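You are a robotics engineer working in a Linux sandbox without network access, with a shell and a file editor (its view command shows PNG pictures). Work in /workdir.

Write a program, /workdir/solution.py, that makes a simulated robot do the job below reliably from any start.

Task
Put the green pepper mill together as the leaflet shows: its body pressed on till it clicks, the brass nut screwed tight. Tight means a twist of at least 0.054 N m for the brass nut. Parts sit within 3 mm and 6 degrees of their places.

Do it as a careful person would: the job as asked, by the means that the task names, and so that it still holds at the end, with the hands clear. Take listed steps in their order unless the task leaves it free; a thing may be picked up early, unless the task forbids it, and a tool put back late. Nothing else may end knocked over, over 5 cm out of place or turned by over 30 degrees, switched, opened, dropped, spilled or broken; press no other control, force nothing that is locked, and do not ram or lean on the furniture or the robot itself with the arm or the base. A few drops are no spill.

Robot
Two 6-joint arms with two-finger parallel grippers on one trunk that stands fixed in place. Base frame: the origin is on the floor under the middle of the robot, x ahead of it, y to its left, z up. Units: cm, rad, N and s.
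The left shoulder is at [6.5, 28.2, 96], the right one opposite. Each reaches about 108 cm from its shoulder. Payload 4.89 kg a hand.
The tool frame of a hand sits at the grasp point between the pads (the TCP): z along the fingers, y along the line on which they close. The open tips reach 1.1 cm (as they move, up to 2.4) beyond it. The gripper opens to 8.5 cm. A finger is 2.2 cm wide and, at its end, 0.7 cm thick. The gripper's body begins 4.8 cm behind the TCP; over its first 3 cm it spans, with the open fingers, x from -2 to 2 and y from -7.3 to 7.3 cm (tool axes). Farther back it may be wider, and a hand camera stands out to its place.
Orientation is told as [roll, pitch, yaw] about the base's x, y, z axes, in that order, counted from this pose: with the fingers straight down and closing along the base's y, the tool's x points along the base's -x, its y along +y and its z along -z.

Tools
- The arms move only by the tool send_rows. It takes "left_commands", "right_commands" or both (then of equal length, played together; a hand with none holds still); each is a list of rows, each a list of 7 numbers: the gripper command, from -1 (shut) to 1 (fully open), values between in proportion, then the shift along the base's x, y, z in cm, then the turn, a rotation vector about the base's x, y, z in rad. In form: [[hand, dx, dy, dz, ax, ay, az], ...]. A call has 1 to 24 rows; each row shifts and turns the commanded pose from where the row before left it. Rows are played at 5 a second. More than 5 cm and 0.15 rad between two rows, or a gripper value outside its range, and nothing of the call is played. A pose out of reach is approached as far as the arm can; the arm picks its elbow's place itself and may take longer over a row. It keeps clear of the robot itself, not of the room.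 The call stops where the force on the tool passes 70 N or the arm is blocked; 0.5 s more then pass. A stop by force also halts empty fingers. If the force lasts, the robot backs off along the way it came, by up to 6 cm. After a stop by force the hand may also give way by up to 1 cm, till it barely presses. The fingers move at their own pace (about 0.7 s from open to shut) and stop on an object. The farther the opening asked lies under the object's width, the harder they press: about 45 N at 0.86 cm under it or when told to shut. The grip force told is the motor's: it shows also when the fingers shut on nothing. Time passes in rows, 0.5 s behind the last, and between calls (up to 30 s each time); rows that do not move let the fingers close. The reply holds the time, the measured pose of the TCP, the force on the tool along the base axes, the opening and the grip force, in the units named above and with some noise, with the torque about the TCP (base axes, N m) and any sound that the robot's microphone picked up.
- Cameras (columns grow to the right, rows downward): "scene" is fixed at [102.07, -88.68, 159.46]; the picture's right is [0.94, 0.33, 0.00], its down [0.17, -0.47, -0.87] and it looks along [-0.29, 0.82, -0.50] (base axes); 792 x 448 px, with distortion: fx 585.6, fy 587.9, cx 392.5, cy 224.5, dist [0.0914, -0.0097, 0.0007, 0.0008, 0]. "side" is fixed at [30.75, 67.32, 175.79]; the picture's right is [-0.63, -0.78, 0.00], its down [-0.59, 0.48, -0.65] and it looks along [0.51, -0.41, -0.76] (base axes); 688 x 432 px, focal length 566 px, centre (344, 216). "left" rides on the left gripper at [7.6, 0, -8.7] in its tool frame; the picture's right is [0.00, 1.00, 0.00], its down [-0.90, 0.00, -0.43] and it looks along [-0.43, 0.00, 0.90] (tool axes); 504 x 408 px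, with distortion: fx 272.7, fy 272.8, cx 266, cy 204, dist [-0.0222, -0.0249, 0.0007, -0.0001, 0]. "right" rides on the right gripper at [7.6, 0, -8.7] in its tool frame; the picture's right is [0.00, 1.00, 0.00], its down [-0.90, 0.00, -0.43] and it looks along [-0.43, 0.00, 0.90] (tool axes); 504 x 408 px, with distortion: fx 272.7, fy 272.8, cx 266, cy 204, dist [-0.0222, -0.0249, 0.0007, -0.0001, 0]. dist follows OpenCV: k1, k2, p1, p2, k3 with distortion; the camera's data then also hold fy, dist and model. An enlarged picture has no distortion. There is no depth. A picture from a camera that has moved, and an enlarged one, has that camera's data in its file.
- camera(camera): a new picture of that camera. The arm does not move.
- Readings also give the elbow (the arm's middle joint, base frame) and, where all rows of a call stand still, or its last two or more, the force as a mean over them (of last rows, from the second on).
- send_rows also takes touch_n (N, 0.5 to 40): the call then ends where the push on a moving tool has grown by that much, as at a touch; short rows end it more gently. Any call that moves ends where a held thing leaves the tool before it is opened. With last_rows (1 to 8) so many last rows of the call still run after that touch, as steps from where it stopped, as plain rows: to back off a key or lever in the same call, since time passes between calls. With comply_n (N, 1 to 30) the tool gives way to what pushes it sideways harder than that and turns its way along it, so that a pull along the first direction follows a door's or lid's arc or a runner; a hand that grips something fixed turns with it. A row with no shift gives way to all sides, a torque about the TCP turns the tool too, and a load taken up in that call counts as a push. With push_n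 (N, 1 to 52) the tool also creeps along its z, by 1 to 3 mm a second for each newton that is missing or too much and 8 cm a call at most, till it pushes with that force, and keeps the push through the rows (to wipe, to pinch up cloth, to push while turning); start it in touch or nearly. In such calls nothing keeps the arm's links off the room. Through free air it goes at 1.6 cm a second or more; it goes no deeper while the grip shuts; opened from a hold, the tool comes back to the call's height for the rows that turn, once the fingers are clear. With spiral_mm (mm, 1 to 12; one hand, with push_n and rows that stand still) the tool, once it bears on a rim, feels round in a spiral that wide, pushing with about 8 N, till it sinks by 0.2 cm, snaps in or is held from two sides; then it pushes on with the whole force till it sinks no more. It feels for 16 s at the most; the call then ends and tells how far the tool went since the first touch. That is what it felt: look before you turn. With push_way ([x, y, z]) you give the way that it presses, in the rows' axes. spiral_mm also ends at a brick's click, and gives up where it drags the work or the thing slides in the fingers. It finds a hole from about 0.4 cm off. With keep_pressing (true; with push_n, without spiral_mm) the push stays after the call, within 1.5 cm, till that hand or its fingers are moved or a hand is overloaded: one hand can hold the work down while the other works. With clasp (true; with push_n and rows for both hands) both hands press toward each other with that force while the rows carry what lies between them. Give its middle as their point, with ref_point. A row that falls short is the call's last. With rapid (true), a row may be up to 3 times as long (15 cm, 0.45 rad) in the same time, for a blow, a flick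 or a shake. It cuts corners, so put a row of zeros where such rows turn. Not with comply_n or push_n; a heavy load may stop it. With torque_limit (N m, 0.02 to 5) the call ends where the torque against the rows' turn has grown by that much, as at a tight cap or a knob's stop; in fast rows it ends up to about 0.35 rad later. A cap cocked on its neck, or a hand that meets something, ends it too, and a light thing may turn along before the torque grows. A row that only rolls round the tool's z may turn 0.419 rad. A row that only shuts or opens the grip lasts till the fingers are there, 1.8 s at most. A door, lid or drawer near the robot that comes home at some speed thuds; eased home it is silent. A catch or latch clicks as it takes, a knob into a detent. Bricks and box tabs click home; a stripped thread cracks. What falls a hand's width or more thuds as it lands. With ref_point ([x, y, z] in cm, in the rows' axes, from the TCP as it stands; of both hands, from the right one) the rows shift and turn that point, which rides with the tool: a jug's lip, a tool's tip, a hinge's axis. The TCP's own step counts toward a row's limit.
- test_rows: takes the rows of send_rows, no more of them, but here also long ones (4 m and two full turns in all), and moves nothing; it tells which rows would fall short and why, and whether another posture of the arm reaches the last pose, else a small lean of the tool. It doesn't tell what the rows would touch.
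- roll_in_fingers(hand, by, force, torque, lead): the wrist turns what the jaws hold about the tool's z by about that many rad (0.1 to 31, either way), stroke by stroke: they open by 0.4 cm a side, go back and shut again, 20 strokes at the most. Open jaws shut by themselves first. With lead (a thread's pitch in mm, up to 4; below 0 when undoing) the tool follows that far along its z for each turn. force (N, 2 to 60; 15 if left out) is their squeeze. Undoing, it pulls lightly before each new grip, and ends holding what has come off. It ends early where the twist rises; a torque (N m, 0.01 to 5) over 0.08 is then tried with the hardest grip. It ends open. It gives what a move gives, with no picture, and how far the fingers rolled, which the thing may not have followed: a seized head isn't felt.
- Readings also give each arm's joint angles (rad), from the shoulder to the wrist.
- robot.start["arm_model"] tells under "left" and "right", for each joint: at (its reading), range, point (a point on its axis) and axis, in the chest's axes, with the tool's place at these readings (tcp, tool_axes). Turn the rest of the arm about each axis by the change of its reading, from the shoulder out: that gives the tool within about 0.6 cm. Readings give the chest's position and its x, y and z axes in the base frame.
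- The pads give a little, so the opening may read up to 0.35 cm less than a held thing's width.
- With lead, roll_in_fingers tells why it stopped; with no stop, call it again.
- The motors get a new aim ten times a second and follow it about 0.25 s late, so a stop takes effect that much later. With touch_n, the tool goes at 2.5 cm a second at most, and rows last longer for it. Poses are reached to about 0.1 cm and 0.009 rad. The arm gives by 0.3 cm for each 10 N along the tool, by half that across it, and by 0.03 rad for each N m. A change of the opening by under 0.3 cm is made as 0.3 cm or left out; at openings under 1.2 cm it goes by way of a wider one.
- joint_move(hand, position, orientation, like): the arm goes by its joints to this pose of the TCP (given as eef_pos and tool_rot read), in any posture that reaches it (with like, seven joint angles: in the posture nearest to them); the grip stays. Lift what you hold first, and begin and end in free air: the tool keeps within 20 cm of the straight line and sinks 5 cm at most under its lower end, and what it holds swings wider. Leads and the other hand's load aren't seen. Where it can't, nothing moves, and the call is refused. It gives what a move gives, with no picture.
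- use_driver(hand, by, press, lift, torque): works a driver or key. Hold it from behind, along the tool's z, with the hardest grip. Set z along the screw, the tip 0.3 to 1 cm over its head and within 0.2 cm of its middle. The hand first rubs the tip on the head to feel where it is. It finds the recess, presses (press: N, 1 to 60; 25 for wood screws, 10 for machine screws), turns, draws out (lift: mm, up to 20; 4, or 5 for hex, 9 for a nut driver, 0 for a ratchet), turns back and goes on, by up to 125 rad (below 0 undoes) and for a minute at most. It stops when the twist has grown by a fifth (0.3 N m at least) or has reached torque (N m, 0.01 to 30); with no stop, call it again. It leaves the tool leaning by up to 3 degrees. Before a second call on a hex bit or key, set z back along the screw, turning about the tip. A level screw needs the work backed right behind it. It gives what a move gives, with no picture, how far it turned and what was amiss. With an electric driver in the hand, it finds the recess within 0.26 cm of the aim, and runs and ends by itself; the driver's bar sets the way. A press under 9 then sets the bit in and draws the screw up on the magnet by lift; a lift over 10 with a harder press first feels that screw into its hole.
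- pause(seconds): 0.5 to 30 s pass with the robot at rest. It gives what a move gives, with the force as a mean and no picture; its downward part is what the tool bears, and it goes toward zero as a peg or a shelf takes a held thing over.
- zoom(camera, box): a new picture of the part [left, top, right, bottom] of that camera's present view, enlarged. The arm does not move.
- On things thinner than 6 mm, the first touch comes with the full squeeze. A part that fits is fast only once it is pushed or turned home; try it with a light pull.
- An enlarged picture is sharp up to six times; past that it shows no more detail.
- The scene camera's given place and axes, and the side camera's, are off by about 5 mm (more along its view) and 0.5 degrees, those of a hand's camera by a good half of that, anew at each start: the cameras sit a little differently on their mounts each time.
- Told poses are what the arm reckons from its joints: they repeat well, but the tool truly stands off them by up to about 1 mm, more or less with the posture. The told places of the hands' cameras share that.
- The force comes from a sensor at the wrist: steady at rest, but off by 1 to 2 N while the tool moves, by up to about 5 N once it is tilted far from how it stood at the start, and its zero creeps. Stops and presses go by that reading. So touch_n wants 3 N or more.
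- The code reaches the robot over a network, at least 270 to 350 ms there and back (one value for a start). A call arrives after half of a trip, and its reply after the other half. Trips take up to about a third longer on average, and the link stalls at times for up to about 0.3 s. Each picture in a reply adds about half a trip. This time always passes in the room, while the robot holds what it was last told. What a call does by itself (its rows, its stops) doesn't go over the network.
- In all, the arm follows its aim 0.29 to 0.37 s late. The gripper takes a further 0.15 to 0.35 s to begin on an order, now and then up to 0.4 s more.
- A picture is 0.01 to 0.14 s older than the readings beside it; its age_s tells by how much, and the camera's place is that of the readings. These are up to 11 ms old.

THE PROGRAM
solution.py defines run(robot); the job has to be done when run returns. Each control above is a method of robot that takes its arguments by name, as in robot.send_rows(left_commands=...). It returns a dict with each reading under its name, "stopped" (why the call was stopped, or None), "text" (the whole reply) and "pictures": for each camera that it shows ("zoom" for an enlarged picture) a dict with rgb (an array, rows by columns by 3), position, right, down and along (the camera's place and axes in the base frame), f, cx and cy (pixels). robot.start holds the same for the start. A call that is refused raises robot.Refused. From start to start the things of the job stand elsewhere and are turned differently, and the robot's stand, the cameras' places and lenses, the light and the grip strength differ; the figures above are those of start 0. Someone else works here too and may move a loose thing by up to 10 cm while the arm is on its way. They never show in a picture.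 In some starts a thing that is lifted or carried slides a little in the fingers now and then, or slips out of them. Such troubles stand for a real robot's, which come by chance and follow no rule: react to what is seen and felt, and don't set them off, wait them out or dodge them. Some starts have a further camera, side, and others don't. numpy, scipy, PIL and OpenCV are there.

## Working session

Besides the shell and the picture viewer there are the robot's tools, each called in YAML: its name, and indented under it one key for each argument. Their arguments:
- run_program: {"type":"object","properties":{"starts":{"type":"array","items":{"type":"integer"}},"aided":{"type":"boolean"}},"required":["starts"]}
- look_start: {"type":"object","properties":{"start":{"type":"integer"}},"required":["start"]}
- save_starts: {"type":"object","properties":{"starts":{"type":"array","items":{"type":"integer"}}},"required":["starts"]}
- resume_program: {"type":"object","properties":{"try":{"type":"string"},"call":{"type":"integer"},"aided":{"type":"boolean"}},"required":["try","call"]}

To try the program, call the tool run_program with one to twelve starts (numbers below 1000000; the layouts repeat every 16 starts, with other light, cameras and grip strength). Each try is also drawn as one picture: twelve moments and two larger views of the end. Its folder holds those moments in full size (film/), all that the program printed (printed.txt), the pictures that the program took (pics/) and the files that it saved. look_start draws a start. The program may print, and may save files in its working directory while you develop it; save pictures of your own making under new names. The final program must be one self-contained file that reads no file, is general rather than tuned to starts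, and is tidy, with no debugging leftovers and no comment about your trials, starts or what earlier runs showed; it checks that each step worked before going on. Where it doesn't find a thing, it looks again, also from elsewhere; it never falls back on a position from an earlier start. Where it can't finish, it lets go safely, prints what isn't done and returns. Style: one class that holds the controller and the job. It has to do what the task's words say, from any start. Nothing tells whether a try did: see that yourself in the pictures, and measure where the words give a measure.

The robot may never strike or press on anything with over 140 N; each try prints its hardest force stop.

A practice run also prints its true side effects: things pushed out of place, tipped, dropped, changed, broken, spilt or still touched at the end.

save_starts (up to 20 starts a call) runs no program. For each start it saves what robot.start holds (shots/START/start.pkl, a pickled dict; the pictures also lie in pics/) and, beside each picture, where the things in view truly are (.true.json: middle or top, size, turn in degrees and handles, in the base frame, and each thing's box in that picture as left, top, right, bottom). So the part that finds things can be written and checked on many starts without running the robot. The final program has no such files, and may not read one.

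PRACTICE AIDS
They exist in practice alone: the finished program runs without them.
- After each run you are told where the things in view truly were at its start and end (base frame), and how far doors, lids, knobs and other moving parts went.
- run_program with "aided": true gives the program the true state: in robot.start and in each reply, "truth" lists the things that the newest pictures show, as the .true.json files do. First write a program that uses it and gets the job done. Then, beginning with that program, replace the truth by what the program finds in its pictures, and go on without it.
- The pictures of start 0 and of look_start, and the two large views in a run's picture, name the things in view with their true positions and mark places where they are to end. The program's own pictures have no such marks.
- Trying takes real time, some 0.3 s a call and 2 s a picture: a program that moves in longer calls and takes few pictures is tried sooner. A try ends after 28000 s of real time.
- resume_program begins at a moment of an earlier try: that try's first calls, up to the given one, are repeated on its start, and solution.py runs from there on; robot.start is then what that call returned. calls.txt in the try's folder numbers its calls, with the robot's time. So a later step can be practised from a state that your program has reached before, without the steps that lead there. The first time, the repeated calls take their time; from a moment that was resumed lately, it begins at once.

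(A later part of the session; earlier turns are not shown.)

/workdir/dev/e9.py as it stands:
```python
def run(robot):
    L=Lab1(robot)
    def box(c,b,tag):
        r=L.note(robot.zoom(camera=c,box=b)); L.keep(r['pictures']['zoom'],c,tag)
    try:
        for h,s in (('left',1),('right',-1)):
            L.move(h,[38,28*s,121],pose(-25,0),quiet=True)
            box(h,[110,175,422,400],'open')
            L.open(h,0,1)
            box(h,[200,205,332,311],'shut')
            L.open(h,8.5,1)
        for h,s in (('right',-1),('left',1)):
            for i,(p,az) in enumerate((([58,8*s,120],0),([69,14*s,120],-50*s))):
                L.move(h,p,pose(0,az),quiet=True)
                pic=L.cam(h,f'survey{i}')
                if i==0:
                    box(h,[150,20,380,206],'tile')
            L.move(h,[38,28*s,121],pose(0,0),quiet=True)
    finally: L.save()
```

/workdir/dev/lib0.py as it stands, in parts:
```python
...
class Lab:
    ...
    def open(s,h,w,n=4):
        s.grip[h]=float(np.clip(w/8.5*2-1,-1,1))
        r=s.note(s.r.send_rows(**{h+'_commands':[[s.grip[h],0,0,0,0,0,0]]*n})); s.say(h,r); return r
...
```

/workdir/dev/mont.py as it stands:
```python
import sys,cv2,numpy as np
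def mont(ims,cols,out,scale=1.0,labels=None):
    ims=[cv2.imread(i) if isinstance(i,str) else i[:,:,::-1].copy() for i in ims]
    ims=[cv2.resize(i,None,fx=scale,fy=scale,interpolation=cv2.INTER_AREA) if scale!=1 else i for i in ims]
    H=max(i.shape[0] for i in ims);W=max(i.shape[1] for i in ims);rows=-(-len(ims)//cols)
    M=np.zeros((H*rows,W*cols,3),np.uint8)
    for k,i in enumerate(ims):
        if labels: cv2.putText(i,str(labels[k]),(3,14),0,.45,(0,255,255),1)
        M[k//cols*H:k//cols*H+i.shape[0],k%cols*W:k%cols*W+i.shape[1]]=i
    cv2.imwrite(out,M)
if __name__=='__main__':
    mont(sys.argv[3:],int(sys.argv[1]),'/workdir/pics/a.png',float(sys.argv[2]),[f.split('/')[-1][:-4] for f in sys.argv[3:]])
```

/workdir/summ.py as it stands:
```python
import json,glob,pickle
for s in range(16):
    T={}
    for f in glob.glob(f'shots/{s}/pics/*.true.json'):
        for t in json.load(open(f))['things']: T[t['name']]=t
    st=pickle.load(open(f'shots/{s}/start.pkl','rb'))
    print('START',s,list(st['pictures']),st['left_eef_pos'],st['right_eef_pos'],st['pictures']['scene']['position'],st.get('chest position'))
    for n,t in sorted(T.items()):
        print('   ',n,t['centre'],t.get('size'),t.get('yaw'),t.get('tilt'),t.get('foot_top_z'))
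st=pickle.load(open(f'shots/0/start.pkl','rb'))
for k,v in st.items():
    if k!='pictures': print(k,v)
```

```bash
cd /workdir; ls runs
```

```text
002_start6
003_start9
004_start10
005_start10
006_start10
007_start10
008_start10
009_start10
010_start10
011_start10
012_start10
013_start10
014_start0
014_start1
014_start2
014_start3
014_start4
014_start5
014_start6
014_start7
```

```bash
cd /workdir; sed -i "s/    L=Lab1(robot)/    L=Lab1(robot); L.say=lambda *a:None/" dev/e9.py; cat dev/lib0.py dev/lib1.py dev/e9.py > solution.py
```

```text
(no output)
```

run_program:
  starts: [8,9,10,11,12,13,14,15]
  aided: true

```text
start 8: the program ran to its end; ended at 33 s after 22 calls; force stops 0; side effects: none; picture: runs/015_start8/film.png
truly, at the start (base frame, cm): mill foot middle [71.6, -1.1, 91.3], turned -163.0 degrees; mill shaft middle [73.1, -16.7, 99.7], turned -56.0 degrees; grinding ring middle [60.9, -20.9, 90.9], turned 143.0 degrees; mill spring middle [64.0, 3.8, 91.2], turned -34.0 degrees; shaft guide middle [57.7, 12.9, 91.3], turned -180.0 degrees; green mill top middle [65.8, 11.7, 92.2], turned 38.0 degrees; green mill body middle [74.4, 10.5, 95.6], turned -88.0 degrees; brass nut middle [64.1, -9.6, 90.8], turned -144.0 degrees; leaflet middle [66.6, 38.8, 103.3], turned -87.0 degrees; salt mill nut middle [93.0, 34.0, 108.4], turned to 0.0 degrees (shut 0.0, open 180.0); salt mill head middle [93.0, 34.0, 105.2], turned to 0.0 degrees (shut 0.0, open 360.0); shaft rack middle [73.1, -16.7, 90.9], turned -56.0 degrees; dish cloth middle [66.7, -38.2, 90.1], its own corners [[54.6, -25.8, 90.3], [54.1, -49.5, 90.1], [78.0, -50.1, 90.1], [78.5, -26.4, 90.1]], 100% lying open; salt mill middle [93.0, 34.0, 96.3], turned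 -90.0 degrees; frying pan middle [96.0, 6.0, 94.3], turned -102.0 degrees
truly, at the end (base frame, cm): mill foot middle [71.6, -1.1, 91.3], turned -163.0 degrees; mill shaft middle [73.1, -16.7, 99.7], turned -56.0 degrees; grinding ring middle [60.9, -20.9, 90.9], turned 143.0 degrees; mill spring middle [64.0, 3.8, 91.2], turned -34.0 degrees; shaft guide middle [57.7, 12.9, 91.3], turned -180.0 degrees; green mill top middle [65.8, 11.7, 92.2], turned 38.0 degrees; green mill body middle [74.4, 10.5, 95.6], turned -88.0 degrees; brass nut middle [64.1, -9.6, 90.8], turned -144.0 degrees; leaflet middle [66.6, 38.8, 103.3], turned -87.0 degrees; dish cloth middle [66.7, -38.2, 90.1], its own corners [[54.6, -25.8, 90.3], [54.1, -49.5, 90.1], [78.0, -50.1, 90.1], [78.5, -26.4, 90.1]], 100% lying open
truly, parts that move: salt mill nut turns from 0 (shut) to 180 (open) degrees: 0 at the start, 0 to 0 on the way, 0 at the end; salt mill head turns from 0 (shut) to 360 (open) degrees: 0 at the start, 0 to 0 on the way, 0 at the end

start 9: the program ran to its end; ended at 33 s after 22 calls; force stops 0; side effects: none; picture: runs/015_start9/film.png
truly, at the start (base frame, cm): mill foot middle [65.4, 13.0, 91.3], turned 62.0 degrees; mill shaft middle [73.6, -5.0, 99.7], turned -122.0 degrees; grinding ring middle [57.2, 14.9, 90.9], turned 162.0 degrees; mill spring middle [72.6, 2.9, 91.2], turned 71.0 degrees; shaft guide middle [64.1, 0.4, 91.3], turned 71.0 degrees; green mill top middle [65.6, 22.3, 92.2], turned 9.0 degrees; green mill body middle [74.7, 21.1, 95.6], turned -87.0 degrees; brass nut middle [57.5, 4.0, 90.8], turned -60.0 degrees; leaflet middle [68.0, 49.0, 103.3], turned -90.0 degrees
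truly, at the end (base frame, cm): mill foot middle [65.4, 13.0, 91.3], turned 62.0 degrees; mill shaft middle [73.6, -5.0, 99.7], turned -122.0 degrees; grinding ring middle [57.2, 14.9, 90.9], turned 162.0 degrees; mill spring middle [72.6, 2.9, 91.2], turned 71.0 degrees; shaft guide middle [64.1, 0.4, 91.3], turned 71.0 degrees; green mill top middle [65.6, 22.3, 92.2], turned 9.0 degrees; green mill body middle [74.7, 21.1, 95.6], turned -87.0 degrees; brass nut middle [57.5, 4.0, 90.8], turned -60.0 degrees; dish cloth middle [66.7, -28.2, 90.1], its own corners [[54.6, -15.8, 90.3], [54.1, -39.4, 90.1], [78.0, -40.1, 90.1], [78.5, -16.4, 90.1]], 100% lying open; leaflet middle [68.0, 49.0, 103.3], turned -90.0 degrees
truly, parts that move: salt mill nut turns from 0 (shut) to 180 (open) degrees: 0 at the start, 0 to 0 on the way, 0 at the end; salt mill head turns from 0 (shut) to 360 (open) degrees: 0 at the start, 0 to 0 on the way, 0 at the end

start 10: the program ran to its end; ended at 32 s after 22 calls; force stops 0; side effects: none; picture: runs/015_start10/film.png
truly, at the start (base frame, cm): mill foot middle [63.8, -3.9, 91.3], turned 6.0 degrees; mill shaft middle [79.4, -3.7, 99.7], turned -109.0 degrees; grinding ring middle [62.1, 15.1, 90.9], turned 112.0 degrees; mill spring middle [66.5, -18.5, 91.2], turned 66.0 degrees; shaft guide middle [64.1, 3.9, 91.3], turned 87.0 degrees; green mill top middle [71.9, 13.9, 92.2], turned 121.0 degrees; green mill body middle [80.0, 14.0, 95.6], turned -90.0 degrees; brass nut middle [74.1, 5.2, 90.8], turned -17.0 degrees; leaflet middle [71.4, 42.8, 103.3], turned -88.0 degrees; shaft rack middle [79.4, -3.7, 90.9], turned -109.0 degrees; salt mill nut middle [98.0, 39.0, 108.4], turned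 to 0.0 degrees (shut 0.0, open 180.0); salt mill head middle [98.0, 39.0, 105.2], turned to 0.0 degrees (shut 0.0, open 360.0)
truly, at the end (base frame, cm): mill foot middle [63.8, -3.9, 91.3], turned 6.0 degrees; mill shaft middle [79.4, -3.7, 99.7], turned -109.0 degrees; grinding ring middle [62.1, 15.1, 90.9], turned 112.0 degrees; mill spring middle [66.5, -18.5, 91.2], turned 66.0 degrees; shaft guide middle [64.1, 3.9, 91.3], turned 87.0 degrees; green mill top middle [71.9, 13.9, 92.2], turned 121.0 degrees; green mill body middle [80.0, 14.0, 95.6], turned -90.0 degrees; brass nut middle [74.1, 5.2, 90.8], turned -17.0 degrees; leaflet middle [71.4, 42.8, 103.3], turned -88.0 degrees
truly, parts that move: salt mill nut turns from 0 (shut) to 180 (open) degrees: 0 at the start, 0 to 0 on the way, 0 at the end; salt mill head turns from 0 (shut) to 360 (open) degrees: 0 at the start, 0 to 0 on the way, 0 at the end

start 11: the program ran to its end; ended at 32 s after 22 calls; force stops 0; side effects: none; picture: runs/015_start11/film.png
truly, at the start (base frame, cm): mill foot middle [81.4, -1.0, 91.3], turned 13.0 degrees; mill shaft middle [87.2, -10.2, 99.7], turned -80.0 degrees; grinding ring middle [73.1, -7.8, 90.9], turned -121.0 degrees; mill spring middle [77.9, -15.4, 91.2], turned -49.0 degrees; shaft guide middle [74.7, 15.3, 91.3], turned -6.0 degrees; green mill top middle [72.1, 6.4, 92.2], turned 54.0 degrees; green mill body middle [84.7, 13.9, 92.7], turned -120.0 degrees; brass nut middle [87.1, -17.9, 90.8], turned 90.0 degrees; leaflet middle [81.4, 43.7, 103.3], turned -90.0 degrees
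truly, at the end (base frame, cm): mill foot middle [81.4, -1.0, 91.3], turned 13.0 degrees; mill shaft middle [87.2, -10.2, 99.7], turned -80.0 degrees; grinding ring middle [73.1, -7.8, 90.9], turned -121.0 degrees; mill spring middle [77.9, -15.4, 91.2], turned -49.0 degrees; shaft guide middle [74.7, 15.3, 91.3], turned -6.0 degrees; green mill top middle [72.1, 6.4, 92.2], turned 54.0 degrees; green mill body middle [84.7, 13.9, 92.7], turned -120.0 degrees; brass nut middle [87.1, -17.9, 90.8], turned 90.0 degrees

start 12: the program ran to its end; ended at 32 s after 22 calls; force stops 0; side effects: none; picture: runs/015_start12/film.png
truly, at the start (base frame, cm): mill foot middle [81.8, 9.9, 91.3], turned -166.0 degrees; mill shaft middle [89.0, 0.4, 99.7], turned -81.0 degrees; grinding ring middle [77.9, -1.7, 90.9], turned 16.0 degrees; mill spring middle [76.8, -6.9, 91.2], turned 176.0 degrees; shaft guide middle [72.2, 12.0, 91.3], turned 12.0 degrees; green mill top middle [76.9, 24.4, 92.2], turned 68.0 degrees; green mill body middle [89.7, 22.4, 95.6], turned -94.0 degrees; brass nut middle [86.5, -8.3, 90.8], turned -61.0 degrees; dish cloth middle [81.7, -23.2, 90.1], its own corners [[69.6, -10.8, 90.3], [69.1, -34.5, 90.1], [93.0, -35.1, 90.1], [93.5, -11.4, 90.1]], 100% lying open
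truly, at the end (base frame, cm): mill foot middle [81.8, 9.9, 91.3], turned -166.0 degrees; mill shaft middle [89.0, 0.4, 99.7], turned -81.0 degrees; grinding ring middle [77.9, -1.7, 90.9], turned 16.0 degrees; mill spring middle [76.8, -6.9, 91.2], turned 176.0 degrees; shaft guide middle [72.2, 12.0, 91.3], turned 12.0 degrees; green mill top middle [76.9, 24.4, 92.2], turned 68.0 degrees; green mill body middle [89.7, 22.4, 95.6], turned -94.0 degrees; brass nut middle [86.5, -8.3, 90.8], turned -61.0 degrees

start 13: the program ran to its end; ended at 32 s after 22 calls; force stops 0; side effects: none; picture: runs/015_start13/film.png
truly, at the start (base frame, cm): mill foot middle [81.6, 1.8, 91.3], turned 61.0 degrees; mill shaft middle [85.2, -11.8, 99.7], turned -90.0 degrees; grinding ring middle [75.4, -14.4, 90.9], turned 110.0 degrees; mill spring middle [67.5, 7.6, 91.2], turned 136.0 degrees; shaft guide middle [68.8, 13.7, 91.3], turned 69.0 degrees; green mill top middle [71.7, -5.2, 92.2], turned 33.0 degrees; green mill body middle [79.4, 14.1, 92.7], turned -53.0 degrees; brass nut middle [68.3, 3.0, 90.8], turned -119.0 degrees; leaflet middle [76.9, 44.3, 103.3], turned -90.0 degrees
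truly, at the end (base frame, cm): mill foot middle [81.6, 1.8, 91.3], turned 61.0 degrees; mill shaft middle [85.2, -11.8, 99.7], turned -90.0 degrees; grinding ring middle [75.4, -14.4, 90.9], turned 110.0 degrees; mill spring middle [67.5, 7.6, 91.2], turned 136.0 degrees; shaft guide middle [68.8, 13.7, 91.3], turned 69.0 degrees; green mill top middle [71.7, -5.2, 92.2], turned 33.0 degrees; green mill body middle [79.4, 14.1, 92.7], turned -53.0 degrees; brass nut middle [68.3, 3.0, 90.8], turned -119.0 degrees
truly, parts that move: salt mill nut turns from 0 (shut) to 180 (open) degrees: 0 at the start, 0 to 0 on the way, 0 at the end; salt mill head turns from 0 (shut) to 360 (open) degrees: 0 at the start, 0 to 0 on the way, 0 at the end

start 14: the program ran to its end; ended at 32 s after 22 calls; force stops 0; side effects: none; picture: runs/015_start14/film.png
truly, at the start (base frame, cm): mill foot middle [85.7, 5.9, 91.3], turned -87.0 degrees; mill shaft middle [86.0, -5.0, 99.7], turned -64.0 degrees; grinding ring middle [73.5, -10.5, 90.9], turned 54.0 degrees; mill spring middle [79.5, -14.3, 91.2], turned 60.0 degrees; shaft guide middle [74.6, 2.0, 91.3], turned -92.0 degrees; green mill top middle [76.1, 16.8, 92.2], turned -19.0 degrees; green mill body middle [85.1, 16.5, 92.7], turned 83.0 degrees; brass nut middle [78.8, 10.5, 90.8], turned 86.0 degrees; leaflet middle [81.0, 44.6, 103.3], turned -94.0 degrees
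truly, at the end (base frame, cm): mill foot middle [85.7, 5.9, 91.3], turned -87.0 degrees; mill shaft middle [86.0, -5.0, 99.7], turned -64.0 degrees; grinding ring middle [73.5, -10.5, 90.9], turned 54.0 degrees; mill spring middle [79.5, -14.3, 91.2], turned 60.0 degrees; shaft guide middle [74.6, 2.0, 91.3], turned -92.0 degrees; green mill top middle [76.1, 16.8, 92.2], turned -19.0 degrees; green mill body middle [85.1, 16.5, 92.7], turned 83.0 degrees; brass nut middle [78.8, 10.5, 90.8], turned 86.0 degrees

start 15: the program ran to its end; ended at 33 s after 22 calls; force stops 0; side effects: none; picture: runs/015_start15/film.png
truly, at the start (base frame, cm): mill foot middle [77.7, -9.0, 91.3], turned -4.0 degrees; mill shaft middle [79.8, -17.5, 99.7], turned -90.0 degrees; grinding ring middle [68.9, -26.8, 90.9], turned 148.0 degrees; mill spring middle [69.3, -2.4, 91.2], turned -173.0 degrees; shaft guide middle [62.4, -14.7, 91.3], turned -97.0 degrees; green mill top middle [68.7, 7.4, 92.2], turned 8.0 degrees; green mill body middle [78.1, 6.9, 92.7], turned -175.0 degrees; brass nut middle [71.1, -18.0, 90.8], turned 110.0 degrees; dish cloth middle [71.7, -43.2, 90.1], its own corners [[59.6, -30.8, 90.3], [59.1, -54.4, 90.1], [83.0, -55.1, 90.1], [83.5, -31.4, 90.1]], 100% lying open; shaft rack middle [79.8, -17.5, 90.9], turned -90.0 degrees
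truly, at the end (base frame, cm): mill foot middle [77.7, -9.0, 91.3], turned -4.0 degrees; mill shaft middle [79.8, -17.5, 99.7], turned -90.0 degrees; grinding ring middle [68.9, -26.8, 90.9], turned 148.0 degrees; mill spring middle [69.3, -2.4, 91.2], turned -173.0 degrees; shaft guide middle [62.4, -14.7, 91.3], turned -97.0 degrees; green mill top middle [68.7, 7.4, 92.2], turned 8.0 degrees; green mill body middle [78.1, 6.9, 92.7], turned -175.0 degrees; brass nut middle [71.1, -18.0, 90.8], turned 110.0 degrees; leaflet middle [71.1, 33.1, 103.3], turned -90.0 degrees
truly, parts that move: salt mill nut turns from 0 (shut) to 180 (open) degrees: 0 at the start, 0 to 0 on the way, 0 at the end; salt mill head turns from 0 (shut) to 360 (open) degrees: 0 at the start, 0 to 0 on the way, 0 at the end
```

```bash
cd /workdir && ls && cat dev/lib0.py dev/lib1.py && cat dev/mont.py && python3 summ.py | head -60
```

```text
dev
pics
runs
shots
solution.py
start0
summ.py
import numpy as np, cv2, pickle, os, time
from scipy.spatial.transform import Rotation as Rot
R0=np.diag([-1.,1,-1])
def Rm(v): return Rot.from_rotvec(v).as_matrix()
def pose(tilt,az): return Rm([0,0,np.radians(az)])@Rm([0,-np.radians(tilt),0])@R0
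class Lab:
    def __init__(s,robot):
        s.r=robot; s.last=robot.start; s.grip={'left':1.,'right':1.}; s.log=[]
        s.truth={}
        s.note(robot.start)
    def note(s,r):
        if 'left_eef_pos' in r: s.last=r
        tr=r.get('truth')
        if tr:
            for t in (tr['things'] if isinstance(tr,dict) else tr): s.truth[t['name']]=t
        return r
    def P(s,h): return np.array(s.last[h+'_eef_pos'])
    def R(s,h): return Rot.from_euler('xyz',s.last[h+'_tool_rot']).as_matrix()@R0
    def move(s,h,p=None,R=None,step=4.5,turn=.14,grip=None,quiet=False,**kw):
        if grip is not None: s.grip[h]=grip
        d=np.zeros(3) if p is None else np.asarray(p,float)-s.P(h)
        w=np.zeros(3) if R is None else Rot.from_matrix(R@s.R(h).T).as_rotvec()
        n=max(1,int(np.ceil(max(np.linalg.norm(d)/step,np.linalg.norm(w)/turn))))
        rows=[[s.grip[h],*(d/n),*(w/n)]]*n
        for i in range(0,n,24):
            r=s.note(s.r.send_rows(**{h+'_commands':[list(map(float,x)) for x in rows[i:i+24]]},**kw))
            if not quiet: s.say(h,r)
            if r['stopped']: break
        return r
    def say(s,h,r):
        print(f"t{r['t']} {h} p{r[h+'_eef_pos']} r{r[h+'_tool_rot']} F{r[h+'_wrist_force']} T{r[h+'_torque']} o{r[h+'_opening']} g{r[h+'_grip_force']}",r['stopped'] or '', r.get('sound',''))
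    def open(s,h,w,n=4):
        s.grip[h]=float(np.clip(w/8.5*2-1,-1,1))
        r=s.note(s.r.send_rows(**{h+'_commands':[[s.grip[h],0,0,0,0,0,0]]*n})); s.say(h,r); return r
    def cam(s,c,tag=''):
        r=s.note(s.r.camera(camera=c)); p=r['pictures'][c]; s.keep(p,c,tag); return p
    def keep(s,p,c,tag):
        q=dict(p); q['cam']=c; q['tag']=tag
        for h in ('left','right'): q['arm_'+h]=(s.P(h),s.R(h),s.last[h+'_opening'])
        q['truth']=dict(s.truth)
        s.log.append(q)
    def zoom(s,c,p,X,half,tag=''):
        u,v,d=proj(p,X); H,W=p['rgb'].shape[:2]
        a=half*p['f']/d; b=a*W/H
        box=[int(max(0,u-b)),int(max(0,v-a)),int(min(W,u+b)),int(min(H,v+a))]
        r=s.note(s.r.zoom(camera=c,box=box)); z=r['pictures']['zoom']; s.keep(z,c,tag); return z
    def save(s): pickle.dump(s.log,open('log.pkl','wb'))
def proj(p,X):
    d=np.asarray(X,float)-p['position']; x,y,z=d@p['right'],d@p['down'],d@p['along']
    x=x/z;y=y/z
    if p.get('dist') is not None:
        k1,k2,p1,p2,k3=p['dist']; r2=x*x+y*y; g=1+k1*r2+k2*r2*r2
        x,y=x*g+2*p1*x*y+p2*(r2+2*x*x),y*g+p1*(r2+2*y*y)+2*p2*x*y
    return p['cx']+p['f']*x,p['cy']+p.get('fy',p['f'])*y,z
def tip(w): return np.interp(w,[0,2,4,6,8.5],[2.45,2.47,2.3,1.94,1.15])
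class Lab1(Lab):
    def see(s,*names,c='side'):
        s.cam(c)
        for n in names: t=s.truth[n]; print('   TRUE',n,t['centre'],t['yaw'],t['tilt'],t['foot_top_z'])
    def say(s,h,r):
        extra=[l for l in r['text'].split('\n') if not l.startswith(('left','right','chest','t:'))]
        print(f"t{r['t']} {h[0]} p{r[h+'_eef_pos']} F{r[h+'_wrist_force']} Tz{r[h+'_torque'][2]} o{r[h+'_opening']} g{r[h+'_grip_force']}",' | '.join(extra).replace("the force on the tool changed by as much as was asked; the commanded pose now lies on the row's line, as far along as the tool got",'touch'))
    def base(s,n):
        t=s.truth[n]; return np.array([*t['centre'][:2],t['foot_top_z'][0]])
    def pick(s,h,n,w,tilt,az,up,G=None,lift=3,extra=1.6):
        R=pose(tilt,az); G=np.array([1.1 if tilt else 0,0,tip(w)]) if G is None else np.array(G,float)
        s.cam('side')
        B=s.base(n); p=B+[0,0,up]-R@G
        s.move(h,[*s.P(h)[:2],max(s.P(h)[2],114)],quiet=True)
        s.move(h,[*(p-5*R[:,2])[:2],114],R,grip=min(1,(w+extra)/8.5*2-1),quiet=True)
        s.move(h,p-6*R[:,2],quiet=True); s.cam(h,n+' pre')
        B=s.base(n); p=B+[0,0,up]-R@G
        s.move(h,p-5*R[:,2],quiet=True); s.move(h,p,R,step=1.5); s.cam(h,n+' at')
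        if np.linalg.norm(s.base(n)-B)>.5:
            print('MOVED'); return s.pick(h,n,w,tilt,az,up,G,lift,extra)
        s.open(h,0,5)
        s.off=s.R(h).T@(B-s.P(h))
        s.move(h,s.P(h)+[0,0,lift],step=1)
    def put(s,h,B,R=None,**kw):
        R=s.R(h) if R is None else R
        return s.move(h,np.asarray(B,float)-R@s.off,R,**kw)
    def shot(s,h,X,half,tag=''):
        p=s.cam(h,tag); return s.zoom(h,p,X,half,tag)
import sys,cv2,numpy as np
def mont(ims,cols,out,scale=1.0,labels=None):
    ims=[cv2.imread(i) if isinstance(i,str) else i[:,:,::-1].copy() for i in ims]
    ims=[cv2.resize(i,None,fx=scale,fy=scale,interpolation=cv2.INTER_AREA) if scale!=1 else i for i in ims]
    H=max(i.shape[0] for i in ims);W=max(i.shape[1] for i in ims);rows=-(-len(ims)//cols)
    M=np.zeros((H*rows,W*cols,3),np.uint8)
    for k,i in enumerate(ims):
        if labels: cv2.putText(i,str(labels[k]),(3,14),0,.45,(0,255,255),1)
        M[k//cols*H:k//cols*H+i.shape[0],k%cols*W:k%cols*W+i.shape[1]]=i
    cv2.imwrite(out,M)
if __name__=='__main__':
    mont(sys.argv[3:],int(sys.argv[1]),'/workdir/pics/a.png',float(sys.argv[2]),[f.split('/')[-1][:-4] for f in sys.argv[3:]])
START 0 ['scene', 'right', 'left', 'side'] [47.28, 29.98, 119.8] [54.87, -11.52, 114.57] [102.07 -88.68 159.46] [-0.0, -0.0, 96.01]
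    brass nut [83.5, 0.8, 90.8] [2.2, 2.2, 1.6] 7.0 0 [90.0, 91.6]
    dish cloth [81.7, -33.2, 90.1] None None None None
    green mill body [78.8, -9.2, 92.7] [5.7, 5.7, 11.2] 110.0 91 [89.7, 95.7]
    green mill top [72.6, 3.8, 92.2] [5.5, 5.5, 4.4] 130.0 0 [90.0, 94.4]
    grinding ring [87.2, 19.5, 90.9] [3.6, 3.6, 1.8] -161.0 0 [90.0, 91.8]
    leaflet [82.2, 46.9, 103.3] [42.0, 19.3, 26.5] -89.0 0 [90.0, 116.5]
    mill foot [82.5, 7.3, 91.3] [6.2, 6.2, 2.6] -104.0 0 [90.0, 92.6]
    mill shaft [90.5, -10.0, 99.7] [2.3, 2.3, 18.0] -90.0 0 [90.7, 108.7]
    mill spring [81.2, -18.9, 91.2] [1.5, 1.5, 2.4] -92.0 0 [90.0, 92.4]
    shaft guide [71.6, 19.5, 91.3] [3.8, 3.8, 2.5] 53.0 0 [90.0, 92.5]
    shaft rack [90.5, -10.0, 90.9] [7.0, 6.0, 1.8] -90.0 0 [90.0, 91.8]
START 1 ['scene', 'right', 'left', 'side'] [42.48, 21.02, 124.7] [51.64, -21.74, 117.87] [127.55 -48.53 129.23] [0.01, -0.0, 96.0]
    brass nut [60.1, -16.7, 90.8] [2.2, 2.2, 1.6] -128.0 0 [90.0, 91.6]
    dish cloth [66.7, -33.2, 90.1] None None None None
    green mill body [56.5, 17.5, 92.7] [5.7, 5.7, 11.2] -53.0 91 [89.7, 95.7]
    green mill top [72.0, 11.0, 92.2] [5.5, 5.5, 4.4] -32.0 0 [90.0, 94.4]
    grinding ring [73.6, -17.8, 90.9] [3.6, 3.6, 1.8] -76.0 0 [90.0, 91.8]
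    leaflet [65.2, 46.9, 103.3] [42.0, 19.3, 26.5] -88.0 0 [90.0, 116.5]
    mill foot [71.3, 0.0, 91.3] [6.2, 6.2, 2.6] -156.0 0 [90.0, 92.6]
    mill shaft [75.5, -10.0, 99.7] [2.3, 2.3, 18.0] -90.0 0 [90.7, 108.7]
    mill spring [64.6, -3.7, 91.2] [1.5, 1.5, 2.4] -131.0 0 [90.0, 92.4]
    shaft guide [61.8, -9.8, 91.3] [3.8, 3.8, 2.5] 154.0 0 [90.0, 92.5]
    shaft rack [75.5, -10.0, 90.9] [7.0, 6.0, 1.8] -90.0 0 [90.0, 91.8]
START 2 ['scene', 'right', 'left', 'side'] [50.65, 24.04, 115.34] [52.78, -18.79, 116.79] [ 92.19  28.56 192.63] [-0.0, 0.01, 95.99]
    brass nut [84.5, 23.0, 90.8] [2.2, 2.2, 1.6] -151.0 0 [90.0, 91.6]
    dish cloth [76.7, -28.2, 90.1] None None None None
    green mill body [67.1, 5.8, 92.7] [5.7, 5.7, 11.2] 168.0 92 [89.6, 95.7]
    green mill top [74.2, 15.2, 92.2] [5.5, 5.5, 4.4] -161.0 0 [90.0, 94.4]
    grinding ring [65.0, 17.0, 90.9] [3.6, 3.6, 1.8] 167.0 0 [90.0, 91.8]
    leaflet [75.3, 50.7, 103.3] [42.0, 19.3, 26.5] -87.0 0 [90.0, 116.5]
    mill foot [81.8, 5.8, 91.3] [6.2, 6.2, 2.6] -6.0 0 [90.0, 92.6]
    mill shaft [85.5, -5.0, 99.7] [2.3, 2.3, 18.0] -90.0 0 [90.7, 108.7]
    mill spring [75.0, -0.5, 91.2] [1.5, 1.5, 2.4] 56.0 0 [90.0, 92.4]
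    shaft guide [68.1, -4.2, 91.3] [3.8, 3.8, 2.5] -24.0 0 [90.0, 92.5]
    shaft rack [85.5, -5.0, 90.9] [7.0, 6.0, 1.8] -90.0 0 [90.0, 91.8]
START 3 ['scene', 'right', 'left', 'side'] [37.41, 10.27, 124.76] [47.96, -29.14, 120.2] [ 27.37  93.1  134.42] [-0.01, -0.0, 96.0]
    brass nut [67.6, 3.0, 90.8] [2.2, 2.2, 1.6] 62.0 0 [90.0, 91.6]
    dish cloth [76.7, -38.2, 90.1] None None None None
    green mill body [79.9, 10.8, 92.7] [5.7, 5.7, 11.2] -49.0 91 [89.7, 95.7]
    green mill top [69.2, 11.5, 92.2] [5.5, 5.5, 4.4] 39.0 0 [90.0, 94.4]
    grinding ring [70.0, -22.2, 90.9] [3.6, 3.6, 1.8] 29.0 0 [90.0, 91.8]
    mill foot [78.2, -2.4, 91.3] [6.2, 6.2, 2.6] 174.0 0 [90.0, 92.6]
    mill shaft [71.8, -11.9, 99.7] [2.3, 2.3, 18.0] -98.0 0 [90.7, 108.7]
    mill spring [71.8, -5.4, 91.2] [1.5, 1.5, 2.4] 11.0 0 [90.0, 92.4]
    shaft guide [79.5, -10.3, 91.3] [3.8, 3.8, 2.5] 3.0 0 [90.0, 92.5]
    shaft rack [71.8, -11.9, 90.9] [7.0, 6.0, 1.8] -98.0 0 [90.0, 91.8]
START 4 ['scene', 'right', 'left', 'side'] [50.4, 24.45, 118.07] [52.76, -18.94, 114.66] [ -7.22 -71.99 135.28] [-0.01, -0.01, 95.99]
    brass nut [73.1, 4.2, 90.8] [2.2, 2.2, 1.6] -156.0 0 [90.0, 91.6]
    dish cloth [81.7, -33.2, 90.1] None None None None
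    green mill body [84.6, 15.1, 92.7] [5.7, 5.7, 11.2] -169.0 91 [89.7, 95.7]
    green mill top [72.0, -12.0, 92.2] [5.5, 5.5, 4.4] -112.0 0 [90.0, 94.4]
    grinding ring [80.2, -7.2, 90.9] [3.6, 3.6, 1.8] 165.0 0 [90.0, 91.8]
    leaflet [83.0, 44.0, 103.3] [42.0, 19.3, 26.5] -90.0 0 [90.0, 116.5]
    mill foot [82.7, 0.9, 91.3] [6.2, 6.2, 2.6] 141.0 0 [90.0, 92.6]
    mill shaft [82.0, -15.8, 99.7] [2.3, 2.3, 18.0] -126.0 0 [90.7, 108.7]
    mill spring [83.5, 8.2, 91.2] [1.5, 1.5, 2.4] -85.0 0 [90.0, 92.4]
    shaft guide [70.9, 17.3, 91.3] [3.8, 3.8, 2.5] 174.0 0 [90.0, 92.5]
    shaft rack [82.0, -15.8, 90.9] [7.0, 6.0, 1.8] -126.0 0 [90.0, 91.8]
START 5 ['scene', 'right', 'left', 'side'] [52.93, 18.41, 119.24] [43.29, -19.44, 124.62] [127.43 -52.78 132.74] [0.02, -0.0, 96.0]Traceback (most recent call last):
  File "/workdir/summ.py", line 12, in <module>
    if k!='pictures': print(k,v)
                      ~~~~~^^^^^
BrokenPipeError: [Errno 32] Broken pipe
```

```bash
cd /workdir && cat dev/e9.py && ls runs && ls runs/014_start0 runs/014_start0/pics && cat shots/0/pics/*right*.true.json | head -80
```

```text
def run(robot):
    L=Lab1(robot); L.say=lambda *a:None
    def box(c,b,tag):
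        r=L.note(robot.zoom(camera=c,box=b)); L.keep(r['pictures']['zoom'],c,tag)
    try:
        for h,s in (('left',1),('right',-1)):
            L.move(h,[38,28*s,121],pose(-25,0),quiet=True)
            box(h,[110,175,422,400],'open')
            L.open(h,0,1)
            box(h,[200,205,332,311],'shut')
            L.open(h,8.5,1)
        for h,s in (('right',-1),('left',1)):
            for i,(p,az) in enumerate((([58,8*s,120],0),([69,14*s,120],-50*s))):
                L.move(h,p,pose(0,az),quiet=True)
                pic=L.cam(h,f'survey{i}')
                if i==0:
                    box(h,[150,20,380,206],'tile')
            L.move(h,[38,28*s,121],pose(0,0),quiet=True)
    finally: L.save()
002_start6
003_start9
004_start10
005_start10
006_start10
007_start10
008_start10
009_start10
010_start10
011_start10
012_start10
013_start10
014_start0
014_start1
014_start2
014_start3
014_start4
014_start5
014_start6
014_start7
015_start10
015_start11
015_start12
015_start13
015_start14
015_start15
015_start8
015_start9
runs/014_start0:
calls.txt
film
film.png
log.pkl
pics
printed.txt
solution.py

runs/014_start0/pics:
000_left.json
000_left.png
000_right.json
000_right.png
000_scene.json
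000_scene.png
000_side.json
000_side.png
002_zoom.json
002_zoom.png
004_zoom.json
004_zoom.png
008_zoom.json
008_zoom.png
011_zoom.json
011_zoom.png
015_right.json
015_right.png
016_zoom.json
016_zoom.png
018_right.json
018_right.png
022_left.json
022_left.png
023_zoom.json
023_zoom.png
026_left.json
026_left.png
{"time_s": 0.0, "things": [{"name": "mill foot", "centre": [82.5, 7.3, 91.3], "size": [6.2, 6.2, 2.6], "yaw": -104.0, "tilt": 0, "foot_top_z": [90.0, 92.6], "box": [361, 304, 376, 331]}, {"name": "mill shaft", "centre": [90.5, -10.0, 99.7], "size": [2.3, 2.3, 18.0], "yaw": -90.0, "tilt": 0, "foot_top_z": [90.7, 108.7], "box": [269, 349, 282, 408]}, {"name": "grinding ring", "centre": [87.2, 19.5, 90.9], "size": [3.6, 3.6, 1.8], "yaw": -161.0, "tilt": 0, "foot_top_z": [90.0, 91.8]}, {"name": "mill spring", "centre": [81.2, -18.9, 91.2], "size": [1.5, 1.5, 2.4], "yaw": -92.0, "tilt": 0, "foot_top_z": [90.0, 92.4], "box": [214, 303, 225, 321]}, {"name": "shaft guide", "centre": [71.6, 19.5, 91.3], "size": [3.8, 3.8, 2.5], "yaw": 53.0, "tilt": 0, "foot_top_z": [90.0, 92.5], "box": [461, 249, 490, 274]}, {"name": "green mill top", "centre": [72.6, 3.8, 92.2], "size": [5.5, 5.5, 4.4], "yaw": 130.0, "tilt": 0, "foot_top_z": [90.0, 94.4], "box": [352, 252, 392, 287]}, {"name": "green mill body", "centre": [78.8, -9.2, 92.7], "size": [5.7, 5.7, 11.2], "yaw": 110.0, "tilt": 91, "foot_top_z": [89.7, 95.7], "box": [240, 280, 323, 337]}, {"name": "brass nut", "centre": [83.5, 0.8, 90.8], "size": [2.2, 2.2, 1.6], "yaw": 7.0, "tilt": 0, "foot_top_z": [90.0, 91.6], "box": [332, 311, 347, 328]}, {"name": "dish cloth", "centre": [81.7, -33.2, 90.1], "corners": [[93.0, -45.1, 90.1], [93.5, -21.4, 90.1], [69.6, -20.8, 90.3], [69.1, -44.4, 90.1]], "top_z": 90.3, "own_corners": [[69.6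, -20.8, 90.3], [69.1, -44.4, 90.1], [93.0, -45.1, 90.1], [93.5, -21.4, 90.1]], "lies_open": 1.0, "box": [44, 243, 212, 357]}, {"name": "shaft rack", "centre": [90.5, -10.0, 90.9], "size": [7.0, 6.0, 1.8], "yaw": -90.0, "tilt": 0, "foot_top_z": [90.0, 91.8], "box": [255, 333, 296, 364]}, {"name": "leaflet", "centre": [82.2, 46.9, 103.3], "size": [42.0, 19.3, 26.5], "yaw": -89.0, "tilt": 0, "foot_top_z": [90.0, 116.5], "box": [447, 251, 603, 480]}]}
```

```bash
cd /workdir && cat > dev/v1.py <<'E'
import pickle,sys
sys.path.insert(0,'dev')
from mont import mont
def L(s): return pickle.load(open(f'runs/{"014" if s<8 else "015"}_start{s}/log.pkl','rb'))
if __name__=='__main__':
    l=L(0); print([(p['cam'],p['tag']) for p in l])
    mont([p['rgb'] for p in l],4,'pics/a.png',labels=[p['cam']+p['tag'] for p in l])
    mont([ [p for p in L(s) if p['tag']=='survey0'][0]['rgb'] for s in range(16)],4,'pics/b.png',labels=list(range(16)))
E
python3 dev/v1.py
```

```text
[('left', 'open'), ('left', 'shut'), ('right', 'open'), ('right', 'shut'), ('right', 'survey0'), ('right', 'tile'), ('right', 'survey1'), ('left', 'survey0'), ('left', 'tile'), ('left', 'survey1')]
```

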